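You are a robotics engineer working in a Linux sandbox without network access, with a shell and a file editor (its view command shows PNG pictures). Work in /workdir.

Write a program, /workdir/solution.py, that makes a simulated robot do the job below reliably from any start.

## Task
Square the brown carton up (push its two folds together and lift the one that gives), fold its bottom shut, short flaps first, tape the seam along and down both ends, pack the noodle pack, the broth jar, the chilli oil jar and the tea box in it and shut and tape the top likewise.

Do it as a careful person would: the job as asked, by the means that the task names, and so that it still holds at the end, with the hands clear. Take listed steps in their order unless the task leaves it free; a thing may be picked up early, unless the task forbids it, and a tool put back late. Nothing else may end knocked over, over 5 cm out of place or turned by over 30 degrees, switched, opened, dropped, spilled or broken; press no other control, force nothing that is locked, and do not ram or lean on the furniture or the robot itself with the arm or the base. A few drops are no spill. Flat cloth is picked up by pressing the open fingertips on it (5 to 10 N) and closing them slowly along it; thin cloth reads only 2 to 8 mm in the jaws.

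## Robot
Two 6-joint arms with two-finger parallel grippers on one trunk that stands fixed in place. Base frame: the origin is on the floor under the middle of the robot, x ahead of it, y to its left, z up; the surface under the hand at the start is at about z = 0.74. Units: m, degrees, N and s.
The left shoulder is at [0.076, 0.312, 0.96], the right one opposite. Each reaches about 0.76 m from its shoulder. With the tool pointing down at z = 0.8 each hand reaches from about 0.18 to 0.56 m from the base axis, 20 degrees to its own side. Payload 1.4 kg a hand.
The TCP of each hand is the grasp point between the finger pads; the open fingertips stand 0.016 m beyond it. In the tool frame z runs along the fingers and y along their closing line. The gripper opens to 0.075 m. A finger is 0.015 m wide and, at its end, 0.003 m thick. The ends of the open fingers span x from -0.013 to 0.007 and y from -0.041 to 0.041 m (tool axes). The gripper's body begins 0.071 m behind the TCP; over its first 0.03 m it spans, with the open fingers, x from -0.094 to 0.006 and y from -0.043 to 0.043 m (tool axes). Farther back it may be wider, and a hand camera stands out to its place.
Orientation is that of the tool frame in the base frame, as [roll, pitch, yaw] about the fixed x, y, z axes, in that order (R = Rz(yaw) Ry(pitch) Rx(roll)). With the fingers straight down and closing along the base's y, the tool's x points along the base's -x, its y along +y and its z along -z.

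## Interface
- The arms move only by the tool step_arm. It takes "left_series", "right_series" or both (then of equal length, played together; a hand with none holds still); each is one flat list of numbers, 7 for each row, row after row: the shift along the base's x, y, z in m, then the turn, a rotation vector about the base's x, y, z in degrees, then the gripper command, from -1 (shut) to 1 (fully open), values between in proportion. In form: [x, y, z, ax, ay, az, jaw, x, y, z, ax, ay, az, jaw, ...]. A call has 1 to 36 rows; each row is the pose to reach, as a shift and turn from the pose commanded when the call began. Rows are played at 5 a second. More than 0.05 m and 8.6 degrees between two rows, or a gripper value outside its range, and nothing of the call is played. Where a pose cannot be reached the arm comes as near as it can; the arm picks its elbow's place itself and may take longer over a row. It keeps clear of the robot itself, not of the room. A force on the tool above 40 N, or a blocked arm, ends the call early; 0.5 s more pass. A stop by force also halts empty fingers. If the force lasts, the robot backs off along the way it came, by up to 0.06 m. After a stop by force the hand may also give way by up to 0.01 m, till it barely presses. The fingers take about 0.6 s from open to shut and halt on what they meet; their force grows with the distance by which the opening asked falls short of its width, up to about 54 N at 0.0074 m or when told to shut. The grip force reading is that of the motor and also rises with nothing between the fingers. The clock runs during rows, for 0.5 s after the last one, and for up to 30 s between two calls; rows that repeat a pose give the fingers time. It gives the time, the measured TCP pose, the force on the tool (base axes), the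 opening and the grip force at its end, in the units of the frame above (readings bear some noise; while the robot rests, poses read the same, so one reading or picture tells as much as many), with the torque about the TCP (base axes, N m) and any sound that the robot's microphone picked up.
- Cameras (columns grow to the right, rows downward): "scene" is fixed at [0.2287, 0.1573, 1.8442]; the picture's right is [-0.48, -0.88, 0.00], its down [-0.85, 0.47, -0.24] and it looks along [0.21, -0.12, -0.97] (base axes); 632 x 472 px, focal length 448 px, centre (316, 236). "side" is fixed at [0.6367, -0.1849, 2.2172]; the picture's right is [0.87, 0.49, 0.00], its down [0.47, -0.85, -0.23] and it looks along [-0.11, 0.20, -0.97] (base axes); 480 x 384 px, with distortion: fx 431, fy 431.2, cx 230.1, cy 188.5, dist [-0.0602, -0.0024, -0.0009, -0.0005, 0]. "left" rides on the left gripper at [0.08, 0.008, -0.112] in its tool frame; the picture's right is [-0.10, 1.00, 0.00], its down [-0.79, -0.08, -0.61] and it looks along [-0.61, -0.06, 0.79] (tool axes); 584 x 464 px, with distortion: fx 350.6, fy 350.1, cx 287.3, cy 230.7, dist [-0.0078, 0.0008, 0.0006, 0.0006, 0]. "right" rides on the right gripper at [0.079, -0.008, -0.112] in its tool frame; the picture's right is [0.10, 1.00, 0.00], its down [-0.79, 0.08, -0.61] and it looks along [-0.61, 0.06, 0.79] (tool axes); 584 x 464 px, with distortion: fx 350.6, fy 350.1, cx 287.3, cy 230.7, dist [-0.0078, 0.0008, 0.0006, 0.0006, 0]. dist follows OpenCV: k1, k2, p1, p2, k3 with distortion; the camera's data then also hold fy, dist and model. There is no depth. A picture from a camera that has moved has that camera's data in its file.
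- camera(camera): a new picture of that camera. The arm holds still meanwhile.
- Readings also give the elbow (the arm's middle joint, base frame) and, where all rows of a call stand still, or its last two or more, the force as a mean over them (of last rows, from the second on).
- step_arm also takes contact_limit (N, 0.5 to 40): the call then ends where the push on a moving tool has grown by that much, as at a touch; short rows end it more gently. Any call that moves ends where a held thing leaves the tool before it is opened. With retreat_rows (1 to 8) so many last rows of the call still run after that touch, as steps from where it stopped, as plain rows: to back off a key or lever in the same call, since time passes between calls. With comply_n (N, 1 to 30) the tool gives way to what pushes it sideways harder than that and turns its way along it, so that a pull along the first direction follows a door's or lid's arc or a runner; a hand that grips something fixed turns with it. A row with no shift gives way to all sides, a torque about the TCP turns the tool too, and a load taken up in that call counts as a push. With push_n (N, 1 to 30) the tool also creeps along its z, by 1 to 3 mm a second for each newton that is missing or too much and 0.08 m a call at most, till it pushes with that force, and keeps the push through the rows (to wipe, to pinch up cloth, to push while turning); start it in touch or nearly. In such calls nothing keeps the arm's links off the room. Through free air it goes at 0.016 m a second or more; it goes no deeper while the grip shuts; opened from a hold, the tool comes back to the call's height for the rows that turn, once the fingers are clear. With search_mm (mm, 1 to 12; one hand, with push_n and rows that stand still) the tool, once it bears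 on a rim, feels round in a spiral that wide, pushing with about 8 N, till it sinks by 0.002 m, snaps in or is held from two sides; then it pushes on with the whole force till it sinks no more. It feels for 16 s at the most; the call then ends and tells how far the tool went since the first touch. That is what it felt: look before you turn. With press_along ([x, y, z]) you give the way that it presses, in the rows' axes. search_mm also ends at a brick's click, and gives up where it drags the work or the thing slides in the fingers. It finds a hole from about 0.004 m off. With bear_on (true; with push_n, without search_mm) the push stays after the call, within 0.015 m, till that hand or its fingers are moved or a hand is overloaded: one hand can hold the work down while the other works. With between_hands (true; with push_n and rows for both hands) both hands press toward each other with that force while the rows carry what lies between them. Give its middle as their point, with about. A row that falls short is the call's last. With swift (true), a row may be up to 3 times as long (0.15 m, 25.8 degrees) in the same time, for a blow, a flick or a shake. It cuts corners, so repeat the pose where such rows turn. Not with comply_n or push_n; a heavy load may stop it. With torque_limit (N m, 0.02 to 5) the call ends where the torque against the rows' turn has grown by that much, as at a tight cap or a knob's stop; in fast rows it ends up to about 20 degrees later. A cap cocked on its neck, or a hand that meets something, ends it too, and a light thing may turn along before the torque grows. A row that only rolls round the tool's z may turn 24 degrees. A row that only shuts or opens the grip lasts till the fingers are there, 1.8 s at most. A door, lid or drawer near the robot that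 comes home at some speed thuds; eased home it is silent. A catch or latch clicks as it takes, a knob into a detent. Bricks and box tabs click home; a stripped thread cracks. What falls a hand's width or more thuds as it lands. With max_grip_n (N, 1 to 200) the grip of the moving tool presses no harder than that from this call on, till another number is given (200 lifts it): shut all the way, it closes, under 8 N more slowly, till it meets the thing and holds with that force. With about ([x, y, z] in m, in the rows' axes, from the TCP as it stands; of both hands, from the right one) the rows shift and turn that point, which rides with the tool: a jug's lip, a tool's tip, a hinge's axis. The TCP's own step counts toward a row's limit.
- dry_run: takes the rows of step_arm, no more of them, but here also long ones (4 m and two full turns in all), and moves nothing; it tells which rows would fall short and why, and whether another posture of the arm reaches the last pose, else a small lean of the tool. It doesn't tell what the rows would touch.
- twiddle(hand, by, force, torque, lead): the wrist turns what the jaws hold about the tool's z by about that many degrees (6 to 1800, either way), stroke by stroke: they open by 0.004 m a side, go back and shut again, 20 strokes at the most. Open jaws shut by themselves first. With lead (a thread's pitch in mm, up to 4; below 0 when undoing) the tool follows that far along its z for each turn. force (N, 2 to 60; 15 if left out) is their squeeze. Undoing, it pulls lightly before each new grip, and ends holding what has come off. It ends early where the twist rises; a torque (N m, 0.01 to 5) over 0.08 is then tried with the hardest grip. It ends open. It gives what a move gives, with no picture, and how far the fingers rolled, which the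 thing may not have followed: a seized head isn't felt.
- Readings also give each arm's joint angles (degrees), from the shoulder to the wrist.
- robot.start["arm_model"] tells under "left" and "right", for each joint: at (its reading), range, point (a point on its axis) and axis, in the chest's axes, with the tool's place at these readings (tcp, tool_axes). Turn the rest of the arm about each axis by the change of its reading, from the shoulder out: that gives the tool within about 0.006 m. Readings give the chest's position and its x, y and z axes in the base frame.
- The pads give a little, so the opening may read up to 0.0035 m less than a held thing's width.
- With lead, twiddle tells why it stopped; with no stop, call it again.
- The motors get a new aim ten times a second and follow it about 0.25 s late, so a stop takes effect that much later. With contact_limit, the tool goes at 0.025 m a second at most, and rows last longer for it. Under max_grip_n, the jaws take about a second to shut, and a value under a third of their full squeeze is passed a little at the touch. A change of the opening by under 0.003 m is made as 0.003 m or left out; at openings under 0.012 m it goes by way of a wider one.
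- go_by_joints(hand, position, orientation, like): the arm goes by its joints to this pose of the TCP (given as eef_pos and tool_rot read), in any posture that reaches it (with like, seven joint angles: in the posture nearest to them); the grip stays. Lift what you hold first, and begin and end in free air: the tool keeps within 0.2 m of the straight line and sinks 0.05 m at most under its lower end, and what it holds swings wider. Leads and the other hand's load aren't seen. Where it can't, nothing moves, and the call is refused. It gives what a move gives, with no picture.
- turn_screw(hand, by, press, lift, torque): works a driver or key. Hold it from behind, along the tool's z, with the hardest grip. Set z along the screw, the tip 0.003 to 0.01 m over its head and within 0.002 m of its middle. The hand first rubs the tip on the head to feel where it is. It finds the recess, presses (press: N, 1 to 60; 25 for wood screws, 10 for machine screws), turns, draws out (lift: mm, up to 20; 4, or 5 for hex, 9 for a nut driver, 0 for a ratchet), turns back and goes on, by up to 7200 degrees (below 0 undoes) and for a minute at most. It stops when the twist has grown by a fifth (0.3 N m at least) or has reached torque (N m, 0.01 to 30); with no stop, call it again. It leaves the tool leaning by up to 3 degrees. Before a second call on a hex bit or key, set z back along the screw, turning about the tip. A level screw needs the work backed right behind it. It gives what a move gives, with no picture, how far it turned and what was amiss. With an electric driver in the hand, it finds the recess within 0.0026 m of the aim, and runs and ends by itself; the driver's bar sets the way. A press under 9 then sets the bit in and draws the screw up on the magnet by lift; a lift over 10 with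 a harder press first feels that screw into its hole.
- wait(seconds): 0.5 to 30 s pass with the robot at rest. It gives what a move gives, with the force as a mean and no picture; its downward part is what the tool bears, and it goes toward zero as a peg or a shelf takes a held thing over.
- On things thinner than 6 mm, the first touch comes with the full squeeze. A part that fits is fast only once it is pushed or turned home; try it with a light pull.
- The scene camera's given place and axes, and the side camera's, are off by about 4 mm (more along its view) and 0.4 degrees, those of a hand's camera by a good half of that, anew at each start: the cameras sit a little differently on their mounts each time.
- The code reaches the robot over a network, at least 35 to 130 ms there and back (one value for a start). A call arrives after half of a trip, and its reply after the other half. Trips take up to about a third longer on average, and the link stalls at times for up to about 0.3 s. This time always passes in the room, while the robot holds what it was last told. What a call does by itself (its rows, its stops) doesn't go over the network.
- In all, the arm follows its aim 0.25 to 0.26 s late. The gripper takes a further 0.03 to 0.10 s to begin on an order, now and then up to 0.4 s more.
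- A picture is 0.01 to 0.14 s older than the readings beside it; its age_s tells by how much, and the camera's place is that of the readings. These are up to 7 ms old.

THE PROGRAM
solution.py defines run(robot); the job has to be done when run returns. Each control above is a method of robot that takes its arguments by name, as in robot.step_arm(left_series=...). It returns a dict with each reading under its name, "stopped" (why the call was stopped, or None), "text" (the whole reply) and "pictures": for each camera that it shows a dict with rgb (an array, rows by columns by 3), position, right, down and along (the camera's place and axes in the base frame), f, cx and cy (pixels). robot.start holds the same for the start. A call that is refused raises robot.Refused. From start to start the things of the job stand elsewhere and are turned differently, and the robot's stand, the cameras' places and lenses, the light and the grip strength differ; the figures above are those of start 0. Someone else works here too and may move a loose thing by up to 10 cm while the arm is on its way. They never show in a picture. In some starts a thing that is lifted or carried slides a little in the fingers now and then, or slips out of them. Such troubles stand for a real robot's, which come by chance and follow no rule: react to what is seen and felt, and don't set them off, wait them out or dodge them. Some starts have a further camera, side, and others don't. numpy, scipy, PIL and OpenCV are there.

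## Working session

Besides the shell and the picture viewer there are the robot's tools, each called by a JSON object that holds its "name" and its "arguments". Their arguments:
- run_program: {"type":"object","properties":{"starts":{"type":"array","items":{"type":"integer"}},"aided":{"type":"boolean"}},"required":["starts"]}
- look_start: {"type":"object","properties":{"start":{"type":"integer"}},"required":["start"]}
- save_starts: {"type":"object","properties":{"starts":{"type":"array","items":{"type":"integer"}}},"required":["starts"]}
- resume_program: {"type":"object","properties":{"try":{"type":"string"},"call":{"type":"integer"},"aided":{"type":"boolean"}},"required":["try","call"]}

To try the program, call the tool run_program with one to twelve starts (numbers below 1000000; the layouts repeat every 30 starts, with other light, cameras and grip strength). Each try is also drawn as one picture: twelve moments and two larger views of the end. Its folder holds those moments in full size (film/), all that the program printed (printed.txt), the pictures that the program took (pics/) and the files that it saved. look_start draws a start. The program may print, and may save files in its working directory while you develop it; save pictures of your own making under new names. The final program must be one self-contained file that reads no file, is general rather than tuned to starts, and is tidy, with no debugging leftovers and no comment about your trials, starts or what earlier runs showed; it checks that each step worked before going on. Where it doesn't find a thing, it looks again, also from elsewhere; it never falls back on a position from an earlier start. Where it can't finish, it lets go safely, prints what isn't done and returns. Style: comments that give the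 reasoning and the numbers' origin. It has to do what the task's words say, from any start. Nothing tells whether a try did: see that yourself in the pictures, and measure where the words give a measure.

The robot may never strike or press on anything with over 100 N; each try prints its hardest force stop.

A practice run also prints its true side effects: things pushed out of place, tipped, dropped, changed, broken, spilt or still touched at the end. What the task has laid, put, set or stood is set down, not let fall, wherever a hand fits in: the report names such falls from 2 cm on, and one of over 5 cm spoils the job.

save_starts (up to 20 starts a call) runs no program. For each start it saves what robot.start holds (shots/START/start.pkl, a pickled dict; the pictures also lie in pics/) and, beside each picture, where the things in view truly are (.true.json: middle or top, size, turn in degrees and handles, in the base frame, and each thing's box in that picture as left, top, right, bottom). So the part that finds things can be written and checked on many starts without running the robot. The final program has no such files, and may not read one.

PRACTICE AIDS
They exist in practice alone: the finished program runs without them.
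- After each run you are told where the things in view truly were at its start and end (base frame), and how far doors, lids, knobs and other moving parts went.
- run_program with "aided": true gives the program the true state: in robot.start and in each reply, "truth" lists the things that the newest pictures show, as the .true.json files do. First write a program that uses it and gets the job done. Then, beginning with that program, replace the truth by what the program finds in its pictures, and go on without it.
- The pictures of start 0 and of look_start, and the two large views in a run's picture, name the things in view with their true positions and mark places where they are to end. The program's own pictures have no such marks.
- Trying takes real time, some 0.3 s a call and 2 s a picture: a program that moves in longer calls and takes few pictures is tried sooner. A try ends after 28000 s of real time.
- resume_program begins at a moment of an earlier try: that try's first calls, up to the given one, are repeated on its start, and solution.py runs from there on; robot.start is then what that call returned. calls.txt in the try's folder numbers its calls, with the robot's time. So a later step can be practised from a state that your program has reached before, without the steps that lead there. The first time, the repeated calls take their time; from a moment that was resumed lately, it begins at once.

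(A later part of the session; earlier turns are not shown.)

View /workdir/dev/img/ends_108.png

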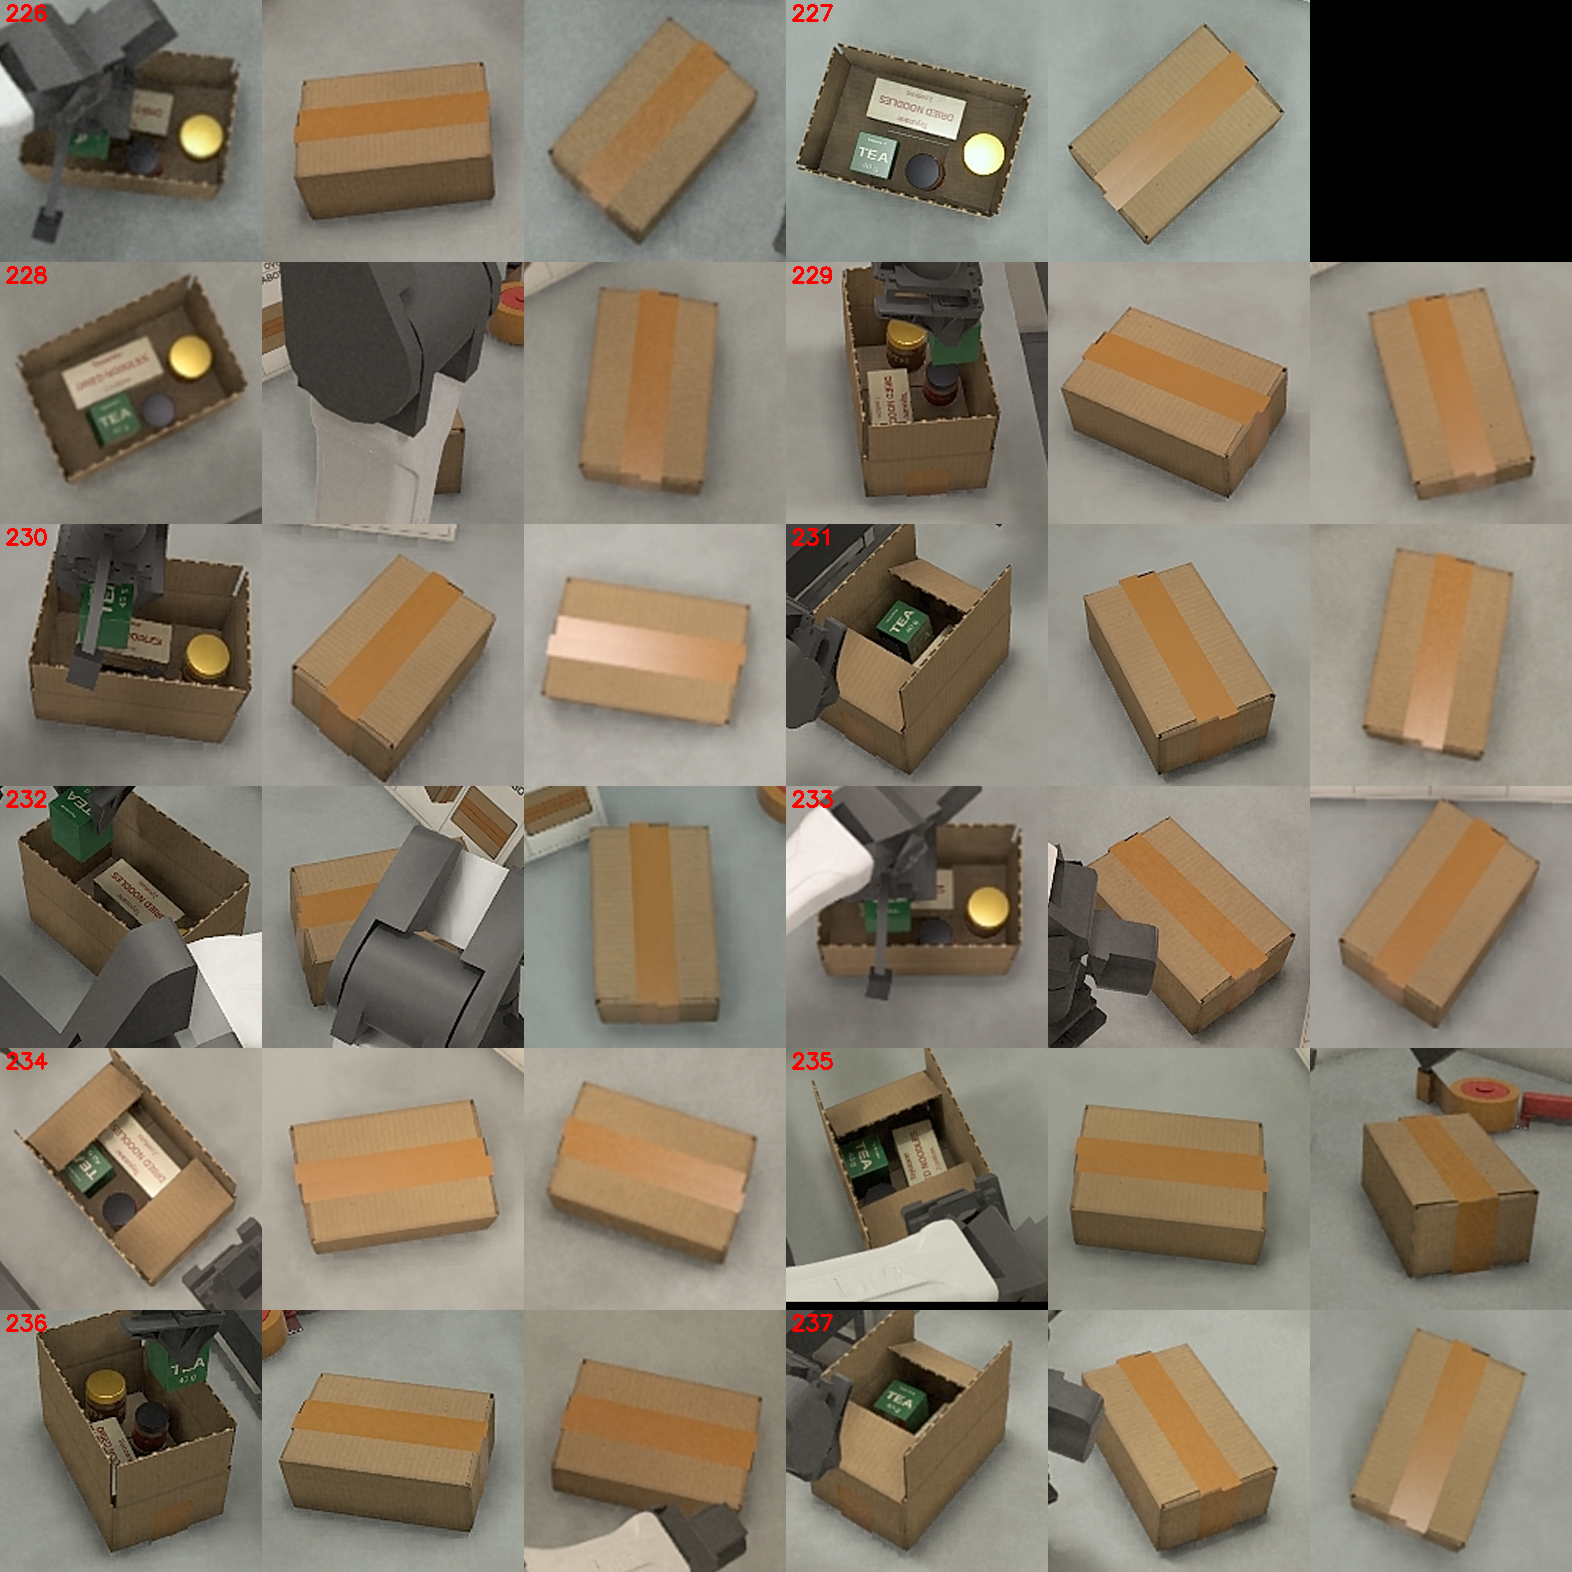

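```bash
cd /workdir; grep -n -i -E "open\(|pickle|truth|note\(|nshow|checkpoint|TRACE|print\(|trial|\brun [0-9]|start [0-9]|earlier run|debug|TODO|imwrite|np\.load" solution.py | cut -c1-170; python3 -m pyflakes solution.py 2>&1 | head; sed -n 1,40p solution.py; tail -14 solution.py
```

```text
1006:        trial = np.r_[state[:2], yaw, state[3:]]
1009:            masks, rim = stencils(view, thing, trial, centre[2])
1019:            best = (float(score[k]), np.r_[1000 * grid[k], trial[2:]])
1300:    def note(self, thing, state):
1480:                    self.note(thing, fit.state)
1540:                    self.note(thing, fit.state)
2162:def is_open(scene):
2202:        if is_open(scene):
2822:            print(f'Stopped, because {reason}. Not done:', '; '.join(name for name, _ in STEPS[k:]))
python3.13: No module named pyflakes
"""Set up a flat carton, tape its bottom, pack four things into it, and shut and tape its top.

The arms are soft, and they and the cameras are off by some degrees, so the robot first calibrates
them on the flat carton. From then on each thing is found by fitting its outline to the pictures,
and each path is given as the places and forces that a point of the hand should have. Every step
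is checked by sight, feel or sound, and repeated if it went wrong.

Lengths are in m, angles in degrees and forces in N, except where a state is said to be in mm.
Sizes of things were measured on them; those of the arms come from the robot's arm model.
"""
import contextlib
import copy
import functools
import itertools
import re

import cv2
import numpy as np
from scipy.optimize import least_squares
from scipy.spatial import ConvexHull
from scipy.spatial.distance import cdist
from scipy.spatial.transform import Rotation

# ---------------------------------------------------------------- geometry

X, Y, Z = np.eye(3)
SIDE = {'left': 1.0, 'right': -1.0}


def vec(*a):
    return np.array(a, float)


def norm(v):
    return float(np.linalg.norm(v))


def unit(v):
    return np.asarray(v, float) / norm(v)

                put_aside(scene, hand, vec(0.4, 0.45 * hand.sign), hand.held.taken[:1])
            forget_load(hand)
            scene.rest(hand, jaw=1)


def run(robot):
    scene = Scene(robot)
    for k, (name, step) in enumerate(STEPS):
        try:
            step(scene)
        except (Stuck, robot.Refused) as reason:
            print(f'Stopped, because {reason}. Not done:', '; '.join(name for name, _ in STEPS[k:]))
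            break
    let_go(scene)
```

{"name": "run_program", "arguments": {"starts": [238,239,240,241,242,243,244,245,246,247,253,255]}}

```text
start 238: the program ran to its end; ended at 443 s after 217 calls; force stops 0; side effects: none; picture: runs/109_start238/film.png
truly, at the start (base frame, m): noodle pack middle [0.497, 0.446, 0.761], turned 63.0 degrees; brown carton inside top [0.484, 0.146, 0.813], turned 165.0 degrees; broth jar middle [0.688, -0.145, 0.773], turned -163.0 degrees; chilli oil jar middle [0.721, -0.06, 0.769], turned 75.0 degrees; tea box middle [0.615, 0.413, 0.77], turned -171.0 degrees; brown carton back bottom flap middle [0.361, 0.223, 0.751], turned to 0.0 degrees (shut 90.0, open 0.0); brown carton back wall middle [0.339, 0.145, 0.751], turned to 178.0 degrees (shut 90.0, open 0.0); brown carton back top flap middle [0.317, 0.066, 0.751], turned to 0.0 degrees (shut 90.0, open 0.0); brown carton front bottom flap middle [0.496, 0.186, 0.742], turned to 0.0 degrees (shut 90.0, open 0.0); brown carton left bottom flap middle [0.533, 0.172, 0.748], turned to 0.0 degrees (shut 90.0, open 0.0); brown carton left wall middle [0.513, 0.097, 0.748], turned to 2.0 degrees (shut 90.0, open 0.0); brown carton front top flap middle [0.452, 0.029, 0.742], turned to 0.0 degrees (shut 90.0, open 0.0); red tape gun middle [0.529, -0.328, 0.769], turned 28.0 degrees; brown carton left top flap middle [0.492, 0.022, 0.748], turned to 0.0 degrees (shut 90.0, open 0.0)
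truly, at the end (base frame, m): brown carton middle [0.43, -0.081, 0.856], turned -42.0 degrees; noodle pack middle [0.497, 0.446, 0.761], turned 63.0 degrees; brown carton inside top [0.478, -0.028, 0.896], turned -42.0 degrees; broth jar middle [0.6, -0.354, 0.773], turned 177.0 degrees; chilli oil jar middle [0.721, -0.06, 0.769], turned 75.0 degrees; tea box middle [0.615, 0.413, 0.77], turned -171.0 degrees; red tape gun middle [0.472, -0.436, 0.769], turned -11.0 degrees; brown carton front bottom flap middle [0.43, -0.08, 0.938], turned to 1.4 degrees (shut 90.0, open 0.0); brown carton left wall middle [0.393, 0.049, 0.856], turned to 91.4 degrees (shut 90.0, open 0.0); brown carton right bottom flap middle [0.533, -0.078, 0.893], turned to 98.5 degrees (shut 90.0, open 0.0); brown carton left bottom flap middle [0.42, 0.026, 0.893], turned to 97.8 degrees (shut 90.0, open 0.0); brown carton front top flap middle [0.43, -0.081, 0.775], turned to 0.6 degrees (shut 90.0, open 0.0); brown carton right wall middle [0.56, -0.101, 0.856], turned to 91.4 degrees (shut 90.0, open 0.0); brown carton left top flap middle [0.393, 0.049, 0.779], turned to 0.0 degrees (shut 90.0, open 0.0); brown carton back bottom flap middle [0.524, 0.029, 0.938], turned to -2.7 degrees (shut 90.0, open 0.0)
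truly, parts that move: brown carton back bottom flap turns from 90 (shut) to 0 (open) degrees: 0 at the start, -17.4 to 1.5 on the way, -2.7 at the end; brown carton back wall turns from 90 (shut) to 0 (open) degrees: 178 at the start, 45 to 178 on the way, 88.6 at the end; brown carton back top flap turns from 90 (shut) to 0 (open) degrees: 0 at the start, 0 to 0.6 on the way, 0.1 at the end; brown carton front bottom flap turns from 90 (shut) to 0 (open) degrees: 0 at the start, 0 to 2 on the way, 1.4 at the end; brown carton left bottom flap turns from 90 (shut) to 0 (open) degrees: 0 at the start, 0 to 161.7 on the way, 97.8 at the end; brown carton left wall turns from 90 (shut) to 0 (open) degrees: 2 at the start, 2 to 135 on the way, 91.4 at the end; brown carton front top flap turns from 90 (shut) to 0 (open) degrees: 0 at the start, -0.1 to 1.5 on the way, 0.6 at the end; brown carton left top flap turns from 90 (shut) to 0 (open) degrees: 0 at the start, 0 to 0 on the way, 0 at the end
Stopped, because the carton cannot be brought into place. Not done: fold the long bottom flaps; tape the bottom; turn the carton over; pack the goods; fold the short top flaps; fold the long top flaps; tape the top; put the tape gun back

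start 239: the program ran to its end; ended at 1255 s after 692 calls; force stops 0; side effects: none; picture: runs/109_start239/film.png
truly, at the start (base frame, m): brown carton middle [0.448, 0.18, 0.742], turned -100.0 degrees; noodle pack middle [0.396, 0.482, 0.761], turned 91.0 degrees; brown carton inside top [0.409, 0.187, 0.813], turned -100.0 degrees; broth jar middle [0.554, -0.112, 0.773], turned -133.0 degrees; chilli oil jar middle [0.678, -0.159, 0.769], turned -139.0 degrees; tea box middle [0.578, 0.423, 0.77], turned -141.0 degrees; red tape gun middle [0.472, -0.356, 0.769], turned 17.0 degrees
truly, at the end (base frame, m): brown carton middle [0.523, 0.026, 0.787], turned -28.0 degrees; red tape gun middle [0.475, -0.355, 0.769], turned 18.0 degrees; brown carton back wall middle [0.45, -0.098, 0.787], turned to 87.7 degrees (shut 90.0, open 0.0); brown carton back top flap middle [0.467, -0.067, 0.833], turned to 90.3 degrees (shut 90.0, open 0.0)
truly, parts that move: brown carton left bottom flap turns from 90 (shut) to 0 (open) degrees: 0 at the start, 0 to 163.1 on the way, 89.9 at the end; brown carton front bottom flap turns from 90 (shut) to 0 (open) degrees: 0 at the start, -0.9 to 90.6 on the way, 90 at the end; brown carton left wall turns from 90 (shut) to 0 (open) degrees: 2 at the start, 2 to 135 on the way, 92.3 at the end; brown carton left top flap turns from 90 (shut) to 0 (open) degrees: 0 at the start, 0 to 105.8 on the way, 90 at the end; brown carton front top flap turns from 90 (shut) to 0 (open) degrees: 0 at the start, 0 to 90.4 on the way, 90.3 at the end; brown carton back bottom flap turns from 90 (shut) to 0 (open) degrees: 0 at the start, -13 to 90.9 on the way, 90 at the end; brown carton back wall turns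 from 90 (shut) to 0 (open) degrees: 178 at the start, 45 to 178 on the way, 87.7 at the end; brown carton right bottom flap turns from 90 (shut) to 0 (open) degrees: -0 at the start, -0 to 163.4 on the way, 89.7 at the end

start 240: the program ran to its end; ended at 1209 s after 643 calls; force stops 0; side effects: none; picture: runs/109_start240/film.png
truly, at the start (base frame, m): brown carton middle [0.494, 0.032, 0.742], turned -79.0 degrees; noodle pack middle [0.526, 0.315, 0.761], turned 98.0 degrees; brown carton inside top [0.455, 0.024, 0.813], turned -79.0 degrees; broth jar middle [0.611, -0.252, 0.773], turned -84.0 degrees; chilli oil jar middle [0.682, -0.185, 0.769], turned -12.0 degrees; tea box middle [0.739, 0.296, 0.77], turned -172.0 degrees; red tape gun middle [0.588, -0.437, 0.769], turned -8.0 degrees; brown carton right bottom flap middle [0.453, -0.16, 0.744], turned to -0.0 degrees (shut 90.0, open 0.0); brown carton back bottom flap middle [0.441, -0.121, 0.751], turned to 0.0 degrees (shut 90.0, open 0.0)
truly, at the end (base frame, m): brown carton middle [0.525, 0.021, 0.787], turned -31.0 degrees; brown carton back wall middle [0.446, -0.099, 0.787], turned to 87.9 degrees (shut 90.0, open 0.0); brown carton back top flap middle [0.465, -0.069, 0.833], turned to 90.3 degrees (shut 90.0, open 0.0); red tape gun middle [0.597, -0.431, 0.769], turned -6.0 degrees; brown carton right top flap middle [0.552, -0.078, 0.829], turned to 90.0 degrees (shut 90.0, open 0.0)
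truly, parts that move: brown carton right bottom flap turns from 90 (shut) to 0 (open) degrees: -0 at the start, -0.1 to 163.1 on the way, 89.7 at the end; brown carton back bottom flap turns from 90 (shut) to 0 (open) degrees: 0 at the start, -15.3 to 90.9 on the way, 90 at the end; brown carton left bottom flap turns from 90 (shut) to 0 (open) degrees: 0 at the start, 0 to 163.3 on the way, 89.9 at the end; brown carton left wall turns from 90 (shut) to 0 (open) degrees: 2 at the start, 2 to 135 on the way, 92.1 at the end; brown carton front bottom flap turns from 90 (shut) to 0 (open) degrees: 0 at the start, 0 to 90.6 on the way, 90 at the end; brown carton left top flap turns from 90 (shut) to 0 (open) degrees: 0 at the start, 0 to 105.9 on the way, 90 at the end; brown carton front top flap turns from 90 (shut) to 0 (open) degrees: 0 at the start, 0 to 90.4 on the way, 90.3 at the end; brown carton back wall turns from 90 (shut) to 0 (open) degrees: 178 at the start, 45 to 178 on the way, 87.9 at the end

start 241: the program ran to its end; ended at 1492 s after 812 calls; force stops 0; side effects: none; picture: runs/109_start241/film.png
truly, at the start (base frame, m): brown carton middle [0.444, 0.194, 0.742], turned 22.0 degrees; noodle pack middle [0.727, 0.392, 0.761], turned 137.0 degrees; brown carton inside top [0.459, 0.157, 0.813], turned 22.0 degrees; broth jar middle [0.602, -0.006, 0.773], turned -91.0 degrees; chilli oil jar middle [0.483, -0.045, 0.769], turned -54.0 degrees; tea box middle [0.422, 0.391, 0.77], turned 138.0 degrees; red tape gun middle [0.438, -0.26, 0.769], turned 15.0 degrees; brown carton left top flap middle [0.378, 0.25, 0.748], turned to 0.0 degrees (shut 90.0, open 0.0); brown carton front top flap middle [0.413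, 0.269, 0.742], turned to 0.0 degrees (shut 90.0, open 0.0)
truly, at the end (base frame, m): brown carton middle [0.519, 0.029, 0.787], turned -30.0 degrees; red tape gun middle [0.444, -0.255, 0.769], turned 15.0 degrees; brown carton back wall middle [0.442, -0.092, 0.787], turned to 87.7 degrees (shut 90.0, open 0.0); brown carton back top flap middle [0.46, -0.061, 0.833], turned to 90.3 degrees (shut 90.0, open 0.0)
truly, parts that move: brown carton left top flap turns from 90 (shut) to 0 (open) degrees: 0 at the start, 0 to 105.9 on the way, 90 at the end; brown carton front top flap turns from 90 (shut) to 0 (open) degrees: 0 at the start, -0.1 to 90.4 on the way, 90.3 at the end; brown carton left wall turns from 90 (shut) to 0 (open) degrees: 2 at the start, 2 to 135 on the way, 92.3 at the end; brown carton back top flap turns from 90 (shut) to 0 (open) degrees: 0 at the start, -2.9 to 90.3 on the way, 90.3 at the end; brown carton back wall turns from 90 (shut) to 0 (open) degrees: 178 at the start, 45 to 178 on the way, 87.7 at the end; brown carton left bottom flap turns from 90 (shut) to 0 (open) degrees: 0 at the start, 0 to 162.8 on the way, 89.7 at the end; brown carton front bottom flap turns from 90 (shut) to 0 (open) degrees: 0 at the start, -0.8 to 90.6 on the way, 90 at the end; brown carton back bottom flap turns from 90 (shut) to 0 (open) degrees: 0 at the start, -16.7 to 90.9 on the way, 90 at the end

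start 242: the program ran to its end; ended at 1343 s after 716 calls; force stops 0; side effects: none; picture: runs/109_start242/film.png
truly, at the start (base frame, m): noodle pack middle [0.349, 0.302, 0.761], turned -29.0 degrees; brown carton inside top [0.525, 0.131, 0.813], turned -168.0 degrees; broth jar middle [0.391, -0.212, 0.773], turned 45.0 degrees; chilli oil jar middle [0.572, -0.156, 0.769], turned 159.0 degrees; tea box middle [0.475, 0.293, 0.77], turned -59.0 degrees; brown carton right bottom flap middle [0.341, 0.132, 0.744], turned to -0.0 degrees (shut 90.0, open 0.0); brown carton back bottom flap middle [0.379, 0.144, 0.751], turned to 0.0 degrees (shut 90.0, open 0.0); brown carton right wall middle [0.356, 0.056, 0.744], turned to 2.0 degrees (shut 90.0, open 0.0); brown carton back wall middle [0.396, 0.064, 0.751], turned to 178.0 degrees (shut 90.0, open 0.0); brown carton right top flap middle [0.372, -0.019, 0.744], turned to -0.0 degrees (shut 90.0, open 0.0); brown carton back top flap middle [0.412, -0.015, 0.751], turned to 0.0 degrees (shut 90.0, open 0.0); brown carton front bottom flap middle [0.516, 0.172, 0.742], turned to 0.0 degrees (shut 90.0, open 0.0); brown carton left bottom flap middle [0.556, 0.177, 0.748], turned to 0.0 degrees (shut 90.0, open 0.0); brown carton left wall middle [0.572, 0.101, 0.748], turned to 2.0 degrees (shut 90.0, open 0.0); brown carton front top flap middle [0.549, 0.013, 0.742], turned to 0.0 degrees (shut 90.0, open 0.0); brown carton left top flap middle [0.588, 0.025, 0.748], turned to 0.0 degrees (shut 90.0, open 0.0)
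truly, at the end (base frame, m): brown carton middle [0.518, 0.025, 0.787], turned -30.0 degrees; brown carton back wall middle [0.44, -0.096, 0.787], turned to 87.4 degrees (shut 90.0, open 0.0); brown carton back top flap middle [0.458, -0.065, 0.833], turned to 90.3 degrees (shut 90.0, open 0.0); brown carton right top flap middle [0.545, -0.073, 0.829], turned to 90.0 degrees (shut 90.0, open 0.0); brown carton left top flap middle [0.412, 0.002, 0.829], turned to 90.0 degrees (shut 90.0, open 0.0)
truly, parts that move: brown carton right bottom flap turns from 90 (shut) to 0 (open) degrees: -0 at the start, -0.1 to 162.6 on the way, 89.7 at the end; brown carton back bottom flap turns from 90 (shut) to 0 (open) degrees: 0 at the start, -16.4 to 90.9 on the way, 90 at the end; brown carton right wall turns from 90 (shut) to 0 (open) degrees: 2 at the start, 2 to 135 on the way, 92.6 at the end; brown carton back wall turns from 90 (shut) to 0 (open) degrees: 178 at the start, 45 to 178 on the way, 87.4 at the end; brown carton right top flap turns from 90 (shut) to 0 (open) degrees: -0 at the start, -1.3 to 105.1 on the way, 90 at the end; brown carton back top flap turns from 90 (shut) to 0 (open) degrees: 0 at the start, -3 to 90.3 on the way, 90.3 at the end; brown carton front bottom flap turns from 90 (shut) to 0 (open) degrees: 0 at the start, -0.1 to 90.9 on the way, 90 at the end; brown carton left bottom flap turns from 90 (shut) to 0 (open) degrees: 0 at the start, 0 to 162.1 on the way, 89.7 at the end

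start 243: the program ran to its end; ended at 1190 s after 629 calls; force stops 0; side effects: none; picture: runs/109_start243/film.png
truly, at the start (base frame, m): brown carton middle [0.527, 0.05, 0.742], turned -95.0 degrees; noodle pack middle [0.467, 0.253, 0.761], turned -17.0 degrees; brown carton inside top [0.488, 0.054, 0.813], turned -95.0 degrees; broth jar middle [0.461, -0.228, 0.773], turned 58.0 degrees; chilli oil jar middle [0.689, -0.001, 0.769], turned 162.0 degrees; tea box middle [0.668, 0.295, 0.77], turned -159.0 degrees; brown carton back bottom flap middle [0.435, -0.083, 0.751], turned to 0.0 degrees (shut 90.0, open 0.0); brown carton right bottom flap middle [0.436, -0.123, 0.744], turned to -0.0 degrees (shut 90.0, open 0.0); brown carton front bottom flap middle [0.446, 0.057, 0.742], turned to 0.0 degrees (shut 90.0, open 0.0); brown carton back wall middle [0.516, -0.089, 0.751], turned to 178.0 degrees (shut 90.0, open 0.0); brown carton right wall middle [0.513, -0.129, 0.744], turned to 2.0 degrees (shut 90.0, open 0.0); brown carton left bottom flap middle [0.453, 0.097, 0.748], turned to 0.0 degrees (shut 90.0, open 0.0); brown carton left wall middle [0.53, 0.09, 0.748], turned to 2.0 degrees (shut 90.0, open 0.0); brown carton right top flap middle [0.59, -0.135, 0.744], turned to -0.0 degrees (shut 90.0, open 0.0); brown carton back top flap middle [0.597, -0.095, 0.751], turned to 0.0 degrees (shut 90.0, open 0.0)
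truly, at the end (base frame, m): brown carton middle [0.52, 0.02, 0.787], turned -31.0 degrees; brown carton back wall middle [0.441, -0.1, 0.787], turned to 87.7 degrees (shut 90.0, open 0.0); brown carton back top flap middle [0.459, -0.07, 0.833], turned to 90.3 degrees (shut 90.0, open 0.0); brown carton right top flap middle [0.546, -0.078, 0.829], turned to 90.0 degrees (shut 90.0, open 0.0); brown carton left top flap middle [0.415, -0.002, 0.829], turned to 90.0 degrees (shut 90.0, open 0.0)
truly, parts that move: brown carton back bottom flap turns from 90 (shut) to 0 (open) degrees: 0 at the start, -15.6 to 90.9 on the way, 90 at the end; brown carton right bottom flap turns from 90 (shut) to 0 (open) degrees: -0 at the start, -0.1 to 163.3 on the way, 89.7 at the end; brown carton front bottom flap turns from 90 (shut) to 0 (open) degrees: 0 at the start, 0 to 90.6 on the way, 90 at the end; brown carton back wall turns from 90 (shut) to 0 (open) degrees: 178 at the start, 45 to 178 on the way, 87.7 at the end; brown carton right wall turns from 90 (shut) to 0 (open) degrees: 2 at the start, 2 to 135 on the way, 92.3 at the end; brown carton left bottom flap turns from 90 (shut) to 0 (open) degrees: 0 at the start, 0 to 163.3 on the way, 89.9 at the end; brown carton left wall turns from 90 (shut) to 0 (open) degrees: 2 at the start, 2 to 135 on the way, 92.3 at the end; brown carton right top flap turns from 90 (shut) to 0 (open) degrees: -0 at the start, -0 to 104.3 on the way, 90 at the end

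start 244: the program ran to its end; ended at 1270 s after 694 calls; force stops 0; side effects: none; picture: runs/109_start244/film.png
truly, at the start (base frame, m): brown carton middle [0.502, 0.085, 0.742], turned -97.0 degrees; noodle pack middle [0.478, 0.441, 0.761], turned 172.0 degrees; brown carton inside top [0.463, 0.09, 0.813], turned -97.0 degrees; broth jar middle [0.468, -0.204, 0.773], turned -142.0 degrees; chilli oil jar middle [0.624, -0.189, 0.769], turned -163.0 degrees; tea box middle [0.655, 0.252, 0.77], turned -87.0 degrees; brown carton left bottom flap middle [0.43, 0.135, 0.748], turned to 0.0 degrees (shut 90.0, open 0.0); brown carton front bottom flap middle [0.421, 0.096, 0.742], turned to 0.0 degrees (shut 90.0, open 0.0); brown carton left wall middle [0.507, 0.125, 0.748], turned to 2.0 degrees (shut 90.0, open 0.0); brown carton back bottom flap middle [0.403, -0.043, 0.751], turned to 0.0 degrees (shut 90.0, open 0.0); brown carton left top flap middle [0.584, 0.115, 0.748], turned to 0.0 degrees (shut 90.0, open 0.0); red tape gun middle [0.525, -0.368, 0.769], turned -14.0 degrees; brown carton front top flap middle [0.583, 0.075, 0.742], turned to 0.0 degrees (shut 90.0, open 0.0); brown carton back wall middle [0.484, -0.053, 0.751], turned to 178.0 degrees (shut 90.0, open 0.0); brown carton right bottom flap middle [0.402, -0.083, 0.744], turned to -0.0 degrees (shut 90.0, open 0.0); brown carton right wall middle [0.479, -0.093, 0.744], turned to 2.0 degrees (shut 90.0, open 0.0)
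truly, at the end (base frame, m): brown carton middle [0.519, 0.023, 0.787], turned -31.0 degrees; red tape gun middle [0.528, -0.369, 0.769], turned -12.0 degrees; brown carton back wall middle [0.44, -0.097, 0.787], turned to 88.0 degrees (shut 90.0, open 0.0); brown carton back top flap middle [0.459, -0.066, 0.833], turned to 90.3 degrees (shut 90.0, open 0.0); brown carton right top flap middle [0.545, -0.075, 0.829], turned to 90.0 degrees (shut 90.0, open 0.0)
truly, parts that move: brown carton left bottom flap turns from 90 (shut) to 0 (open) degrees: 0 at the start, 0 to 162.9 on the way, 89.7 at the end; brown carton front bottom flap turns from 90 (shut) to 0 (open) degrees: 0 at the start, 0 to 90.7 on the way, 90 at the end; brown carton left wall turns from 90 (shut) to 0 (open) degrees: 2 at the start, 2 to 135 on the way, 92.1 at the end; brown carton back bottom flap turns from 90 (shut) to 0 (open) degrees: 0 at the start, -16.6 to 90.9 on the way, 90 at the end; brown carton left top flap turns from 90 (shut) to 0 (open) degrees: 0 at the start, 0 to 105.8 on the way, 90 at the end; brown carton front top flap turns from 90 (shut) to 0 (open) degrees: 0 at the start, 0 to 90.4 on the way, 90.3 at the end; brown carton back wall turns from 90 (shut) to 0 (open) degrees: 178 at the start, 45 to 178 on the way, 88 at the end; brown carton right bottom flap turns from 90 (shut) to 0 (open) degrees: -0 at the start, -0.1 to 164 on the way, 89.9 at the end

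start 245: the program ran to its end; ended at 1359 s after 716 calls; force stops 0; side effects: none; picture: runs/109_start245/film.png
truly, at the start (base frame, m): noodle pack middle [0.49, 0.386, 0.761], turned 1.0 degrees; brown carton inside top [0.501, 0.175, 0.813], turned -99.0 degrees; broth jar middle [0.595, -0.117, 0.773], turned -20.0 degrees; chilli oil jar middle [0.684, -0.182, 0.769], turned 87.0 degrees; tea box middle [0.641, 0.407, 0.77], turned -3.0 degrees; brown carton left bottom flap middle [0.47, 0.22, 0.748], turned to 0.0 degrees (shut 90.0, open 0.0); brown carton front bottom flap middle [0.46, 0.181, 0.742], turned to 0.0 degrees (shut 90.0, open 0.0); brown carton left wall middle [0.546, 0.208, 0.748], turned to 2.0 degrees (shut 90.0, open 0.0); brown carton back bottom flap middle [0.438, 0.043, 0.751], turned to 0.0 degrees (shut 90.0, open 0.0); brown carton right bottom flap middle [0.436, 0.003, 0.744], turned to -0.0 degrees (shut 90.0, open 0.0); brown carton back wall middle [0.519, 0.03, 0.751], turned to 178.0 degrees (shut 90.0, open 0.0); brown carton left top flap middle [0.623, 0.196, 0.748], turned to 0.0 degrees (shut 90.0, open 0.0); brown carton front top flap middle [0.62, 0.156, 0.742], turned to 0.0 degrees (shut 90.0, open 0.0); brown carton right wall middle [0.512, -0.009, 0.744], turned to 2.0 degrees (shut 90.0, open 0.0); red tape gun middle [0.66, -0.327, 0.769], turned -13.0 degrees
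truly, at the end (base frame, m): brown carton middle [0.516, 0.026, 0.787], turned -31.0 degrees; brown carton back wall middle [0.448, -0.101, 0.787], turned to 92.7 degrees (shut 90.0, open 0.0); brown carton back top flap middle [0.467, -0.07, 0.833], turned to 90.3 degrees (shut 90.0, open 0.0); brown carton right top flap middle [0.547, -0.077, 0.829], turned to 90.0 degrees (shut 90.0, open 0.0)
truly, parts that move: brown carton left bottom flap turns from 90 (shut) to 0 (open) degrees: 0 at the start, 0 to 162.7 on the way, 89.7 at the end; brown carton front bottom flap turns from 90 (shut) to 0 (open) degrees: 0 at the start, 0 to 90.6 on the way, 90 at the end; brown carton left wall turns from 90 (shut) to 0 (open) degrees: 2 at the start, 2 to 135 on the way, 87.3 at the end; brown carton back bottom flap turns from 90 (shut) to 0 (open) degrees: 0 at the start, -15.8 to 90.9 on the way, 90 at the end; brown carton right bottom flap turns from 90 (shut) to 0 (open) degrees: -0 at the start, -0.1 to 162.8 on the way, 89.7 at the end; brown carton back wall turns from 90 (shut) to 0 (open) degrees: 178 at the start, 45 to 178 on the way, 92.7 at the end; brown carton left top flap turns from 90 (shut) to 0 (open) degrees: 0 at the start, 0 to 106.7 on the way, 90 at the end; brown carton front top flap turns from 90 (shut) to 0 (open) degrees: 0 at the start, -0.3 to 90.4 on the way, 90.3 at the end

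start 246: the program ran to its end; ended at 1351 s after 705 calls; force stops 0; side effects: none; picture: runs/109_start246/film.png
truly, at the start (base frame, m): brown carton middle [0.503, -0.028, 0.742], turned -93.0 degrees; noodle pack middle [0.414, 0.196, 0.761], turned -125.0 degrees; brown carton inside top [0.464, -0.026, 0.813], turned -93.0 degrees; broth jar middle [0.307, -0.221, 0.773], turned 61.0 degrees; chilli oil jar middle [0.522, -0.364, 0.769], turned 19.0 degrees; tea box middle [0.549, 0.252, 0.77], turned -24.0 degrees; brown carton back bottom flap middle [0.415, -0.163, 0.751], turned to 0.0 degrees (shut 90.0, open 0.0); brown carton right bottom flap middle [0.416, -0.203, 0.744], turned to -0.0 degrees (shut 90.0, open 0.0); brown carton front bottom flap middle [0.422, -0.023, 0.742], turned to 0.0 degrees (shut 90.0, open 0.0); brown carton back wall middle [0.496, -0.168, 0.751], turned to 178.0 degrees (shut 90.0, open 0.0); brown carton left bottom flap middle [0.428, 0.016, 0.748], turned to 0.0 degrees (shut 90.0, open 0.0); brown carton right wall middle [0.494, -0.208, 0.744], turned to 2.0 degrees (shut 90.0, open 0.0); brown carton left wall middle [0.505, 0.012, 0.748], turned to 2.0 degrees (shut 90.0, open 0.0); brown carton back top flap middle [0.577, -0.172, 0.751], turned to 0.0 degrees (shut 90.0, open 0.0); brown carton right top flap middle [0.571, -0.212, 0.744], turned to -0.0 degrees (shut 90.0, open 0.0); brown carton front top flap middle [0.585, -0.032, 0.742], turned to 0.0 degrees (shut 90.0, open 0.0)
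truly, at the end (base frame, m): brown carton middle [0.515, 0.021, 0.787], turned -33.0 degrees; red tape gun middle [0.525, -0.519, 0.769], turned 23.0 degrees; brown carton back wall middle [0.443, -0.103, 0.787], turned to 92.7 degrees (shut 90.0, open 0.0); brown carton back top flap middle [0.462, -0.073, 0.833], turned to 90.3 degrees (shut 90.0, open 0.0); brown carton right top flap middle [0.542, -0.083, 0.829], turned to 90.0 degrees (shut 90.0, open 0.0); brown carton left top flap middle [0.416, 0.001, 0.829], turned to 90.0 degrees (shut 90.0, open 0.0)
truly, parts that move: brown carton back bottom flap turns from 90 (shut) to 0 (open) degrees: 0 at the start, -17.4 to 90.9 on the way, 90 at the end; brown carton right bottom flap turns from 90 (shut) to 0 (open) degrees: -0 at the start, -0.1 to 162.7 on the way, 89.7 at the end; brown carton front bottom flap turns from 90 (shut) to 0 (open) degrees: 0 at the start, -1.5 to 90.6 on the way, 90 at the end; brown carton back wall turns from 90 (shut) to 0 (open) degrees: 178 at the start, 45 to 178 on the way, 92.7 at the end; brown carton left bottom flap turns from 90 (shut) to 0 (open) degrees: 0 at the start, 0 to 163.1 on the way, 89.7 at the end; brown carton right wall turns from 90 (shut) to 0 (open) degrees: 2 at the start, 2 to 135 on the way, 87.3 at the end; brown carton left wall turns from 90 (shut) to 0 (open) degrees: 2 at the start, 2 to 135 on the way, 87.3 at the end; brown carton back top flap turns from 90 (shut) to 0 (open) degrees: 0 at the start, -2.9 to 90.3 on the way, 90.3 at the end

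start 247: the program ran to its end; ended at 1393 s after 761 calls; force stops 0; side effects: none; picture: runs/109_start247/film.png
truly, at the start (base frame, m): brown carton middle [0.437, -0.039, 0.742], turned -94.0 degrees; noodle pack middle [0.593, 0.168, 0.761], turned -123.0 degrees; brown carton inside top [0.397, -0.036, 0.813], turned -94.0 degrees; broth jar middle [0.541, -0.354, 0.773], turned 19.0 degrees; chilli oil jar middle [0.643, -0.308, 0.769], turned 47.0 degrees; tea box middle [0.391, 0.272, 0.77], turned -21.0 degrees; brown carton left bottom flap middle [0.362, 0.007, 0.748], turned to 0.0 degrees (shut 90.0, open 0.0); brown carton front bottom flap middle [0.355, -0.033, 0.742], turned to 0.0 degrees (shut 90.0, open 0.0); brown carton left wall middle [0.439, 0.001, 0.748], turned to 2.0 degrees (shut 90.0, open 0.0); brown carton left top flap middle [0.517, -0.004, 0.748], turned to 0.0 degrees (shut 90.0, open 0.0); brown carton front top flap middle [0.518, -0.044, 0.742], turned to 0.0 degrees (shut 90.0, open 0.0); brown carton back bottom flap middle [0.346, -0.172, 0.751], turned to 0.0 degrees (shut 90.0, open 0.0); brown carton back wall middle [0.427, -0.178, 0.751], turned to 178.0 degrees (shut 90.0, open 0.0); brown carton right bottom flap middle [0.347, -0.213, 0.744], turned to -0.0 degrees (shut 90.0, open 0.0); brown carton right wall middle [0.424, -0.218, 0.744], turned to 2.0 degrees (shut 90.0, open 0.0); brown carton back top flap middle [0.508, -0.184, 0.751], turned to 0.0 degrees (shut 90.0, open 0.0)
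truly, at the end (base frame, m): brown carton middle [0.523, 0.02, 0.787], turned -33.0 degrees; brown carton back wall middle [0.446, -0.102, 0.787], turned to 91.3 degrees (shut 90.0, open 0.0); brown carton back top flap middle [0.466, -0.072, 0.833], turned to 90.3 degrees (shut 90.0, open 0.0); red tape gun middle [0.613, -0.49, 0.769], turned -7.0 degrees; brown carton right top flap middle [0.548, -0.083, 0.829], turned to 90.0 degrees (shut 90.0, open 0.0); brown carton left wall middle [0.391, 0.021, 0.787], turned to 88.7 degrees (shut 90.0, open 0.0)
truly, parts that move: brown carton left bottom flap turns from 90 (shut) to 0 (open) degrees: 0 at the start, 0 to 163 on the way, 89.7 at the end; brown carton front bottom flap turns from 90 (shut) to 0 (open) degrees: 0 at the start, -1.5 to 90.8 on the way, 90 at the end; brown carton left wall turns from 90 (shut) to 0 (open) degrees: 2 at the start, 2 to 135 on the way, 88.7 at the end; brown carton left top flap turns from 90 (shut) to 0 (open) degrees: 0 at the start, 0 to 105.8 on the way, 90 at the end; brown carton front top flap turns from 90 (shut) to 0 (open) degrees: 0 at the start, -1.1 to 90.4 on the way, 90.3 at the end; brown carton back bottom flap turns from 90 (shut) to 0 (open) degrees: 0 at the start, -16.8 to 90.9 on the way, 90 at the end; brown carton back wall turns from 90 (shut) to 0 (open) degrees: 178 at the start, 45 to 178 on the way, 91.3 at the end; brown carton right bottom flap turns from 90 (shut) to 0 (open) degrees: -0 at the start, -0.1 to 163.6 on the way, 89.7 at the end

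start 253: the program ran to its end; ended at 1373 s after 762 calls; force stops 0; side effects: none; picture: runs/109_start253/film.png
truly, at the start (base frame, m): noodle pack middle [0.35, 0.31, 0.761], turned 17.0 degrees; brown carton inside top [0.499, 0.112, 0.813], turned -165.0 degrees; broth jar middle [0.485, -0.205, 0.773], turned 42.0 degrees; chilli oil jar middle [0.712, -0.144, 0.769], turned -132.0 degrees; tea box middle [0.639, 0.349, 0.77], turned 161.0 degrees; brown carton back bottom flap middle [0.353, 0.117, 0.751], turned to 0.0 degrees (shut 90.0, open 0.0); brown carton back wall middle [0.374, 0.038, 0.751], turned to 178.0 degrees (shut 90.0, open 0.0); brown carton front bottom flap middle [0.488, 0.153, 0.742], turned to 0.0 degrees (shut 90.0, open 0.0); brown carton left bottom flap middle [0.528, 0.159, 0.748], turned to 0.0 degrees (shut 90.0, open 0.0); brown carton left wall middle [0.548, 0.084, 0.748], turned to 2.0 degrees (shut 90.0, open 0.0); brown carton back top flap middle [0.395, -0.041, 0.751], turned to 0.0 degrees (shut 90.0, open 0.0); brown carton right top flap middle [0.355, -0.047, 0.744], turned to -0.0 degrees (shut 90.0, open 0.0); brown carton front top flap middle [0.53, -0.004, 0.742], turned to 0.0 degrees (shut 90.0, open 0.0); brown carton left top flap middle [0.568, 0.01, 0.748], turned to 0.0 degrees (shut 90.0, open 0.0); red tape gun middle [0.597, -0.405, 0.769], turned 7.0 degrees
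truly, at the end (base frame, m): brown carton middle [0.525, 0.026, 0.787], turned -34.0 degrees; brown carton back wall middle [0.45, -0.097, 0.787], turned to 92.7 degrees (shut 90.0, open 0.0); brown carton back top flap middle [0.47, -0.068, 0.833], turned to 90.3 degrees (shut 90.0, open 0.0); red tape gun middle [0.6, -0.4, 0.769], turned 8.0 degrees; brown carton left wall middle [0.394, 0.026, 0.787], turned to 87.3 degrees (shut 90.0, open 0.0); brown carton right top flap middle [0.55, -0.08, 0.829], turned to 90.0 degrees (shut 90.0, open 0.0); brown carton left top flap middle [0.425, 0.008, 0.829], turned to 90.0 degrees (shut 90.0, open 0.0)
truly, parts that move: brown carton back bottom flap turns from 90 (shut) to 0 (open) degrees: 0 at the start, -14 to 90.8 on the way, 90 at the end; brown carton back wall turns from 90 (shut) to 0 (open) degrees: 178 at the start, 45 to 178 on the way, 92.7 at the end; brown carton front bottom flap turns from 90 (shut) to 0 (open) degrees: 0 at the start, 0 to 90.5 on the way, 90 at the end; brown carton left bottom flap turns from 90 (shut) to 0 (open) degrees: 0 at the start, 0 to 161.4 on the way, 89.7 at the end; brown carton left wall turns from 90 (shut) to 0 (open) degrees: 2 at the start, 2 to 135 on the way, 87.3 at the end; brown carton back top flap turns from 90 (shut) to 0 (open) degrees: 0 at the start, -1.5 to 90.4 on the way, 90.3 at the end; brown carton right top flap turns from 90 (shut) to 0 (open) degrees: -0 at the start, -0.2 to 105.2 on the way, 90 at the end; brown carton front top flap turns from 90 (shut) to 0 (open) degrees: 0 at the start, -0.7 to 90.4 on the way, 90.3 at the end

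start 255: the program ran to its end; ended at 1317 s after 690 calls; force stops 0; side effects: none; picture: runs/109_start255/film.png
truly, at the start (base frame, m): brown carton middle [0.449, 0.086, 0.742], turned -65.0 degrees; noodle pack middle [0.467, 0.285, 0.761], turned 29.0 degrees; brown carton inside top [0.413, 0.069, 0.813], turned -65.0 degrees; broth jar middle [0.675, 0.015, 0.773], turned 65.0 degrees; chilli oil jar middle [0.517, -0.244, 0.769], turned -36.0 degrees; tea box middle [0.639, 0.271, 0.77], turned -28.0 degrees; brown carton back bottom flap middle [0.434, -0.076, 0.751], turned to 0.0 degrees (shut 90.0, open 0.0); brown carton left bottom flap middle [0.362, 0.089, 0.748], turned to 0.0 degrees (shut 90.0, open 0.0); brown carton left wall middle [0.432, 0.122, 0.748], turned to 2.0 degrees (shut 90.0, open 0.0); brown carton front bottom flap middle [0.375, 0.051, 0.742], turned to 0.0 degrees (shut 90.0, open 0.0); brown carton back wall middle [0.508, -0.041, 0.751], turned to 178.0 degrees (shut 90.0, open 0.0); brown carton left top flap middle [0.502, 0.155, 0.748], turned to 0.0 degrees (shut 90.0, open 0.0); brown carton front top flap middle [0.522, 0.12, 0.742], turned to 0.0 degrees (shut 90.0, open 0.0); brown carton back top flap middle [0.582, -0.007, 0.751], turned to 0.0 degrees (shut 90.0, open 0.0); red tape gun middle [0.499, -0.405, 0.769], turned 17.0 degrees
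truly, at the end (base frame, m): brown carton middle [0.51, 0.026, 0.787], turned -33.0 degrees; red tape gun middle [0.509, -0.403, 0.769], turned 16.0 degrees; brown carton back wall middle [0.436, -0.098, 0.787], turned to 92.7 degrees (shut 90.0, open 0.0); brown carton back top flap middle [0.456, -0.068, 0.833], turned to 90.3 degrees (shut 90.0, open 0.0); brown carton right top flap middle [0.536, -0.079, 0.829], turned to 90.0 degrees (shut 90.0, open 0.0)
truly, parts that move: brown carton back bottom flap turns from 90 (shut) to 0 (open) degrees: 0 at the start, -15.5 to 90.9 on the way, 90 at the end; brown carton left bottom flap turns from 90 (shut) to 0 (open) degrees: 0 at the start, 0 to 162.9 on the way, 89.7 at the end; brown carton left wall turns from 90 (shut) to 0 (open) degrees: 2 at the start, 2 to 135 on the way, 87.3 at the end; brown carton front bottom flap turns from 90 (shut) to 0 (open) degrees: 0 at the start, 0 to 90.6 on the way, 90 at the end; brown carton back wall turns from 90 (shut) to 0 (open) degrees: 178 at the start, 45 to 178 on the way, 92.7 at the end; brown carton left top flap turns from 90 (shut) to 0 (open) degrees: 0 at the start, 0 to 106.7 on the way, 90 at the end; brown carton front top flap turns from 90 (shut) to 0 (open) degrees: 0 at the start, -0.2 to 90.4 on the way, 90.3 at the end; brown carton back top flap turns from 90 (shut) to 0 (open) degrees: 0 at the start, -2.4 to 90.3 on the way, 90.3 at the end
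```

```bash
cd /workdir; python3 dev/ends.py 109; cmp solution.py old/final_108.py && echo same
```

```text
same
```

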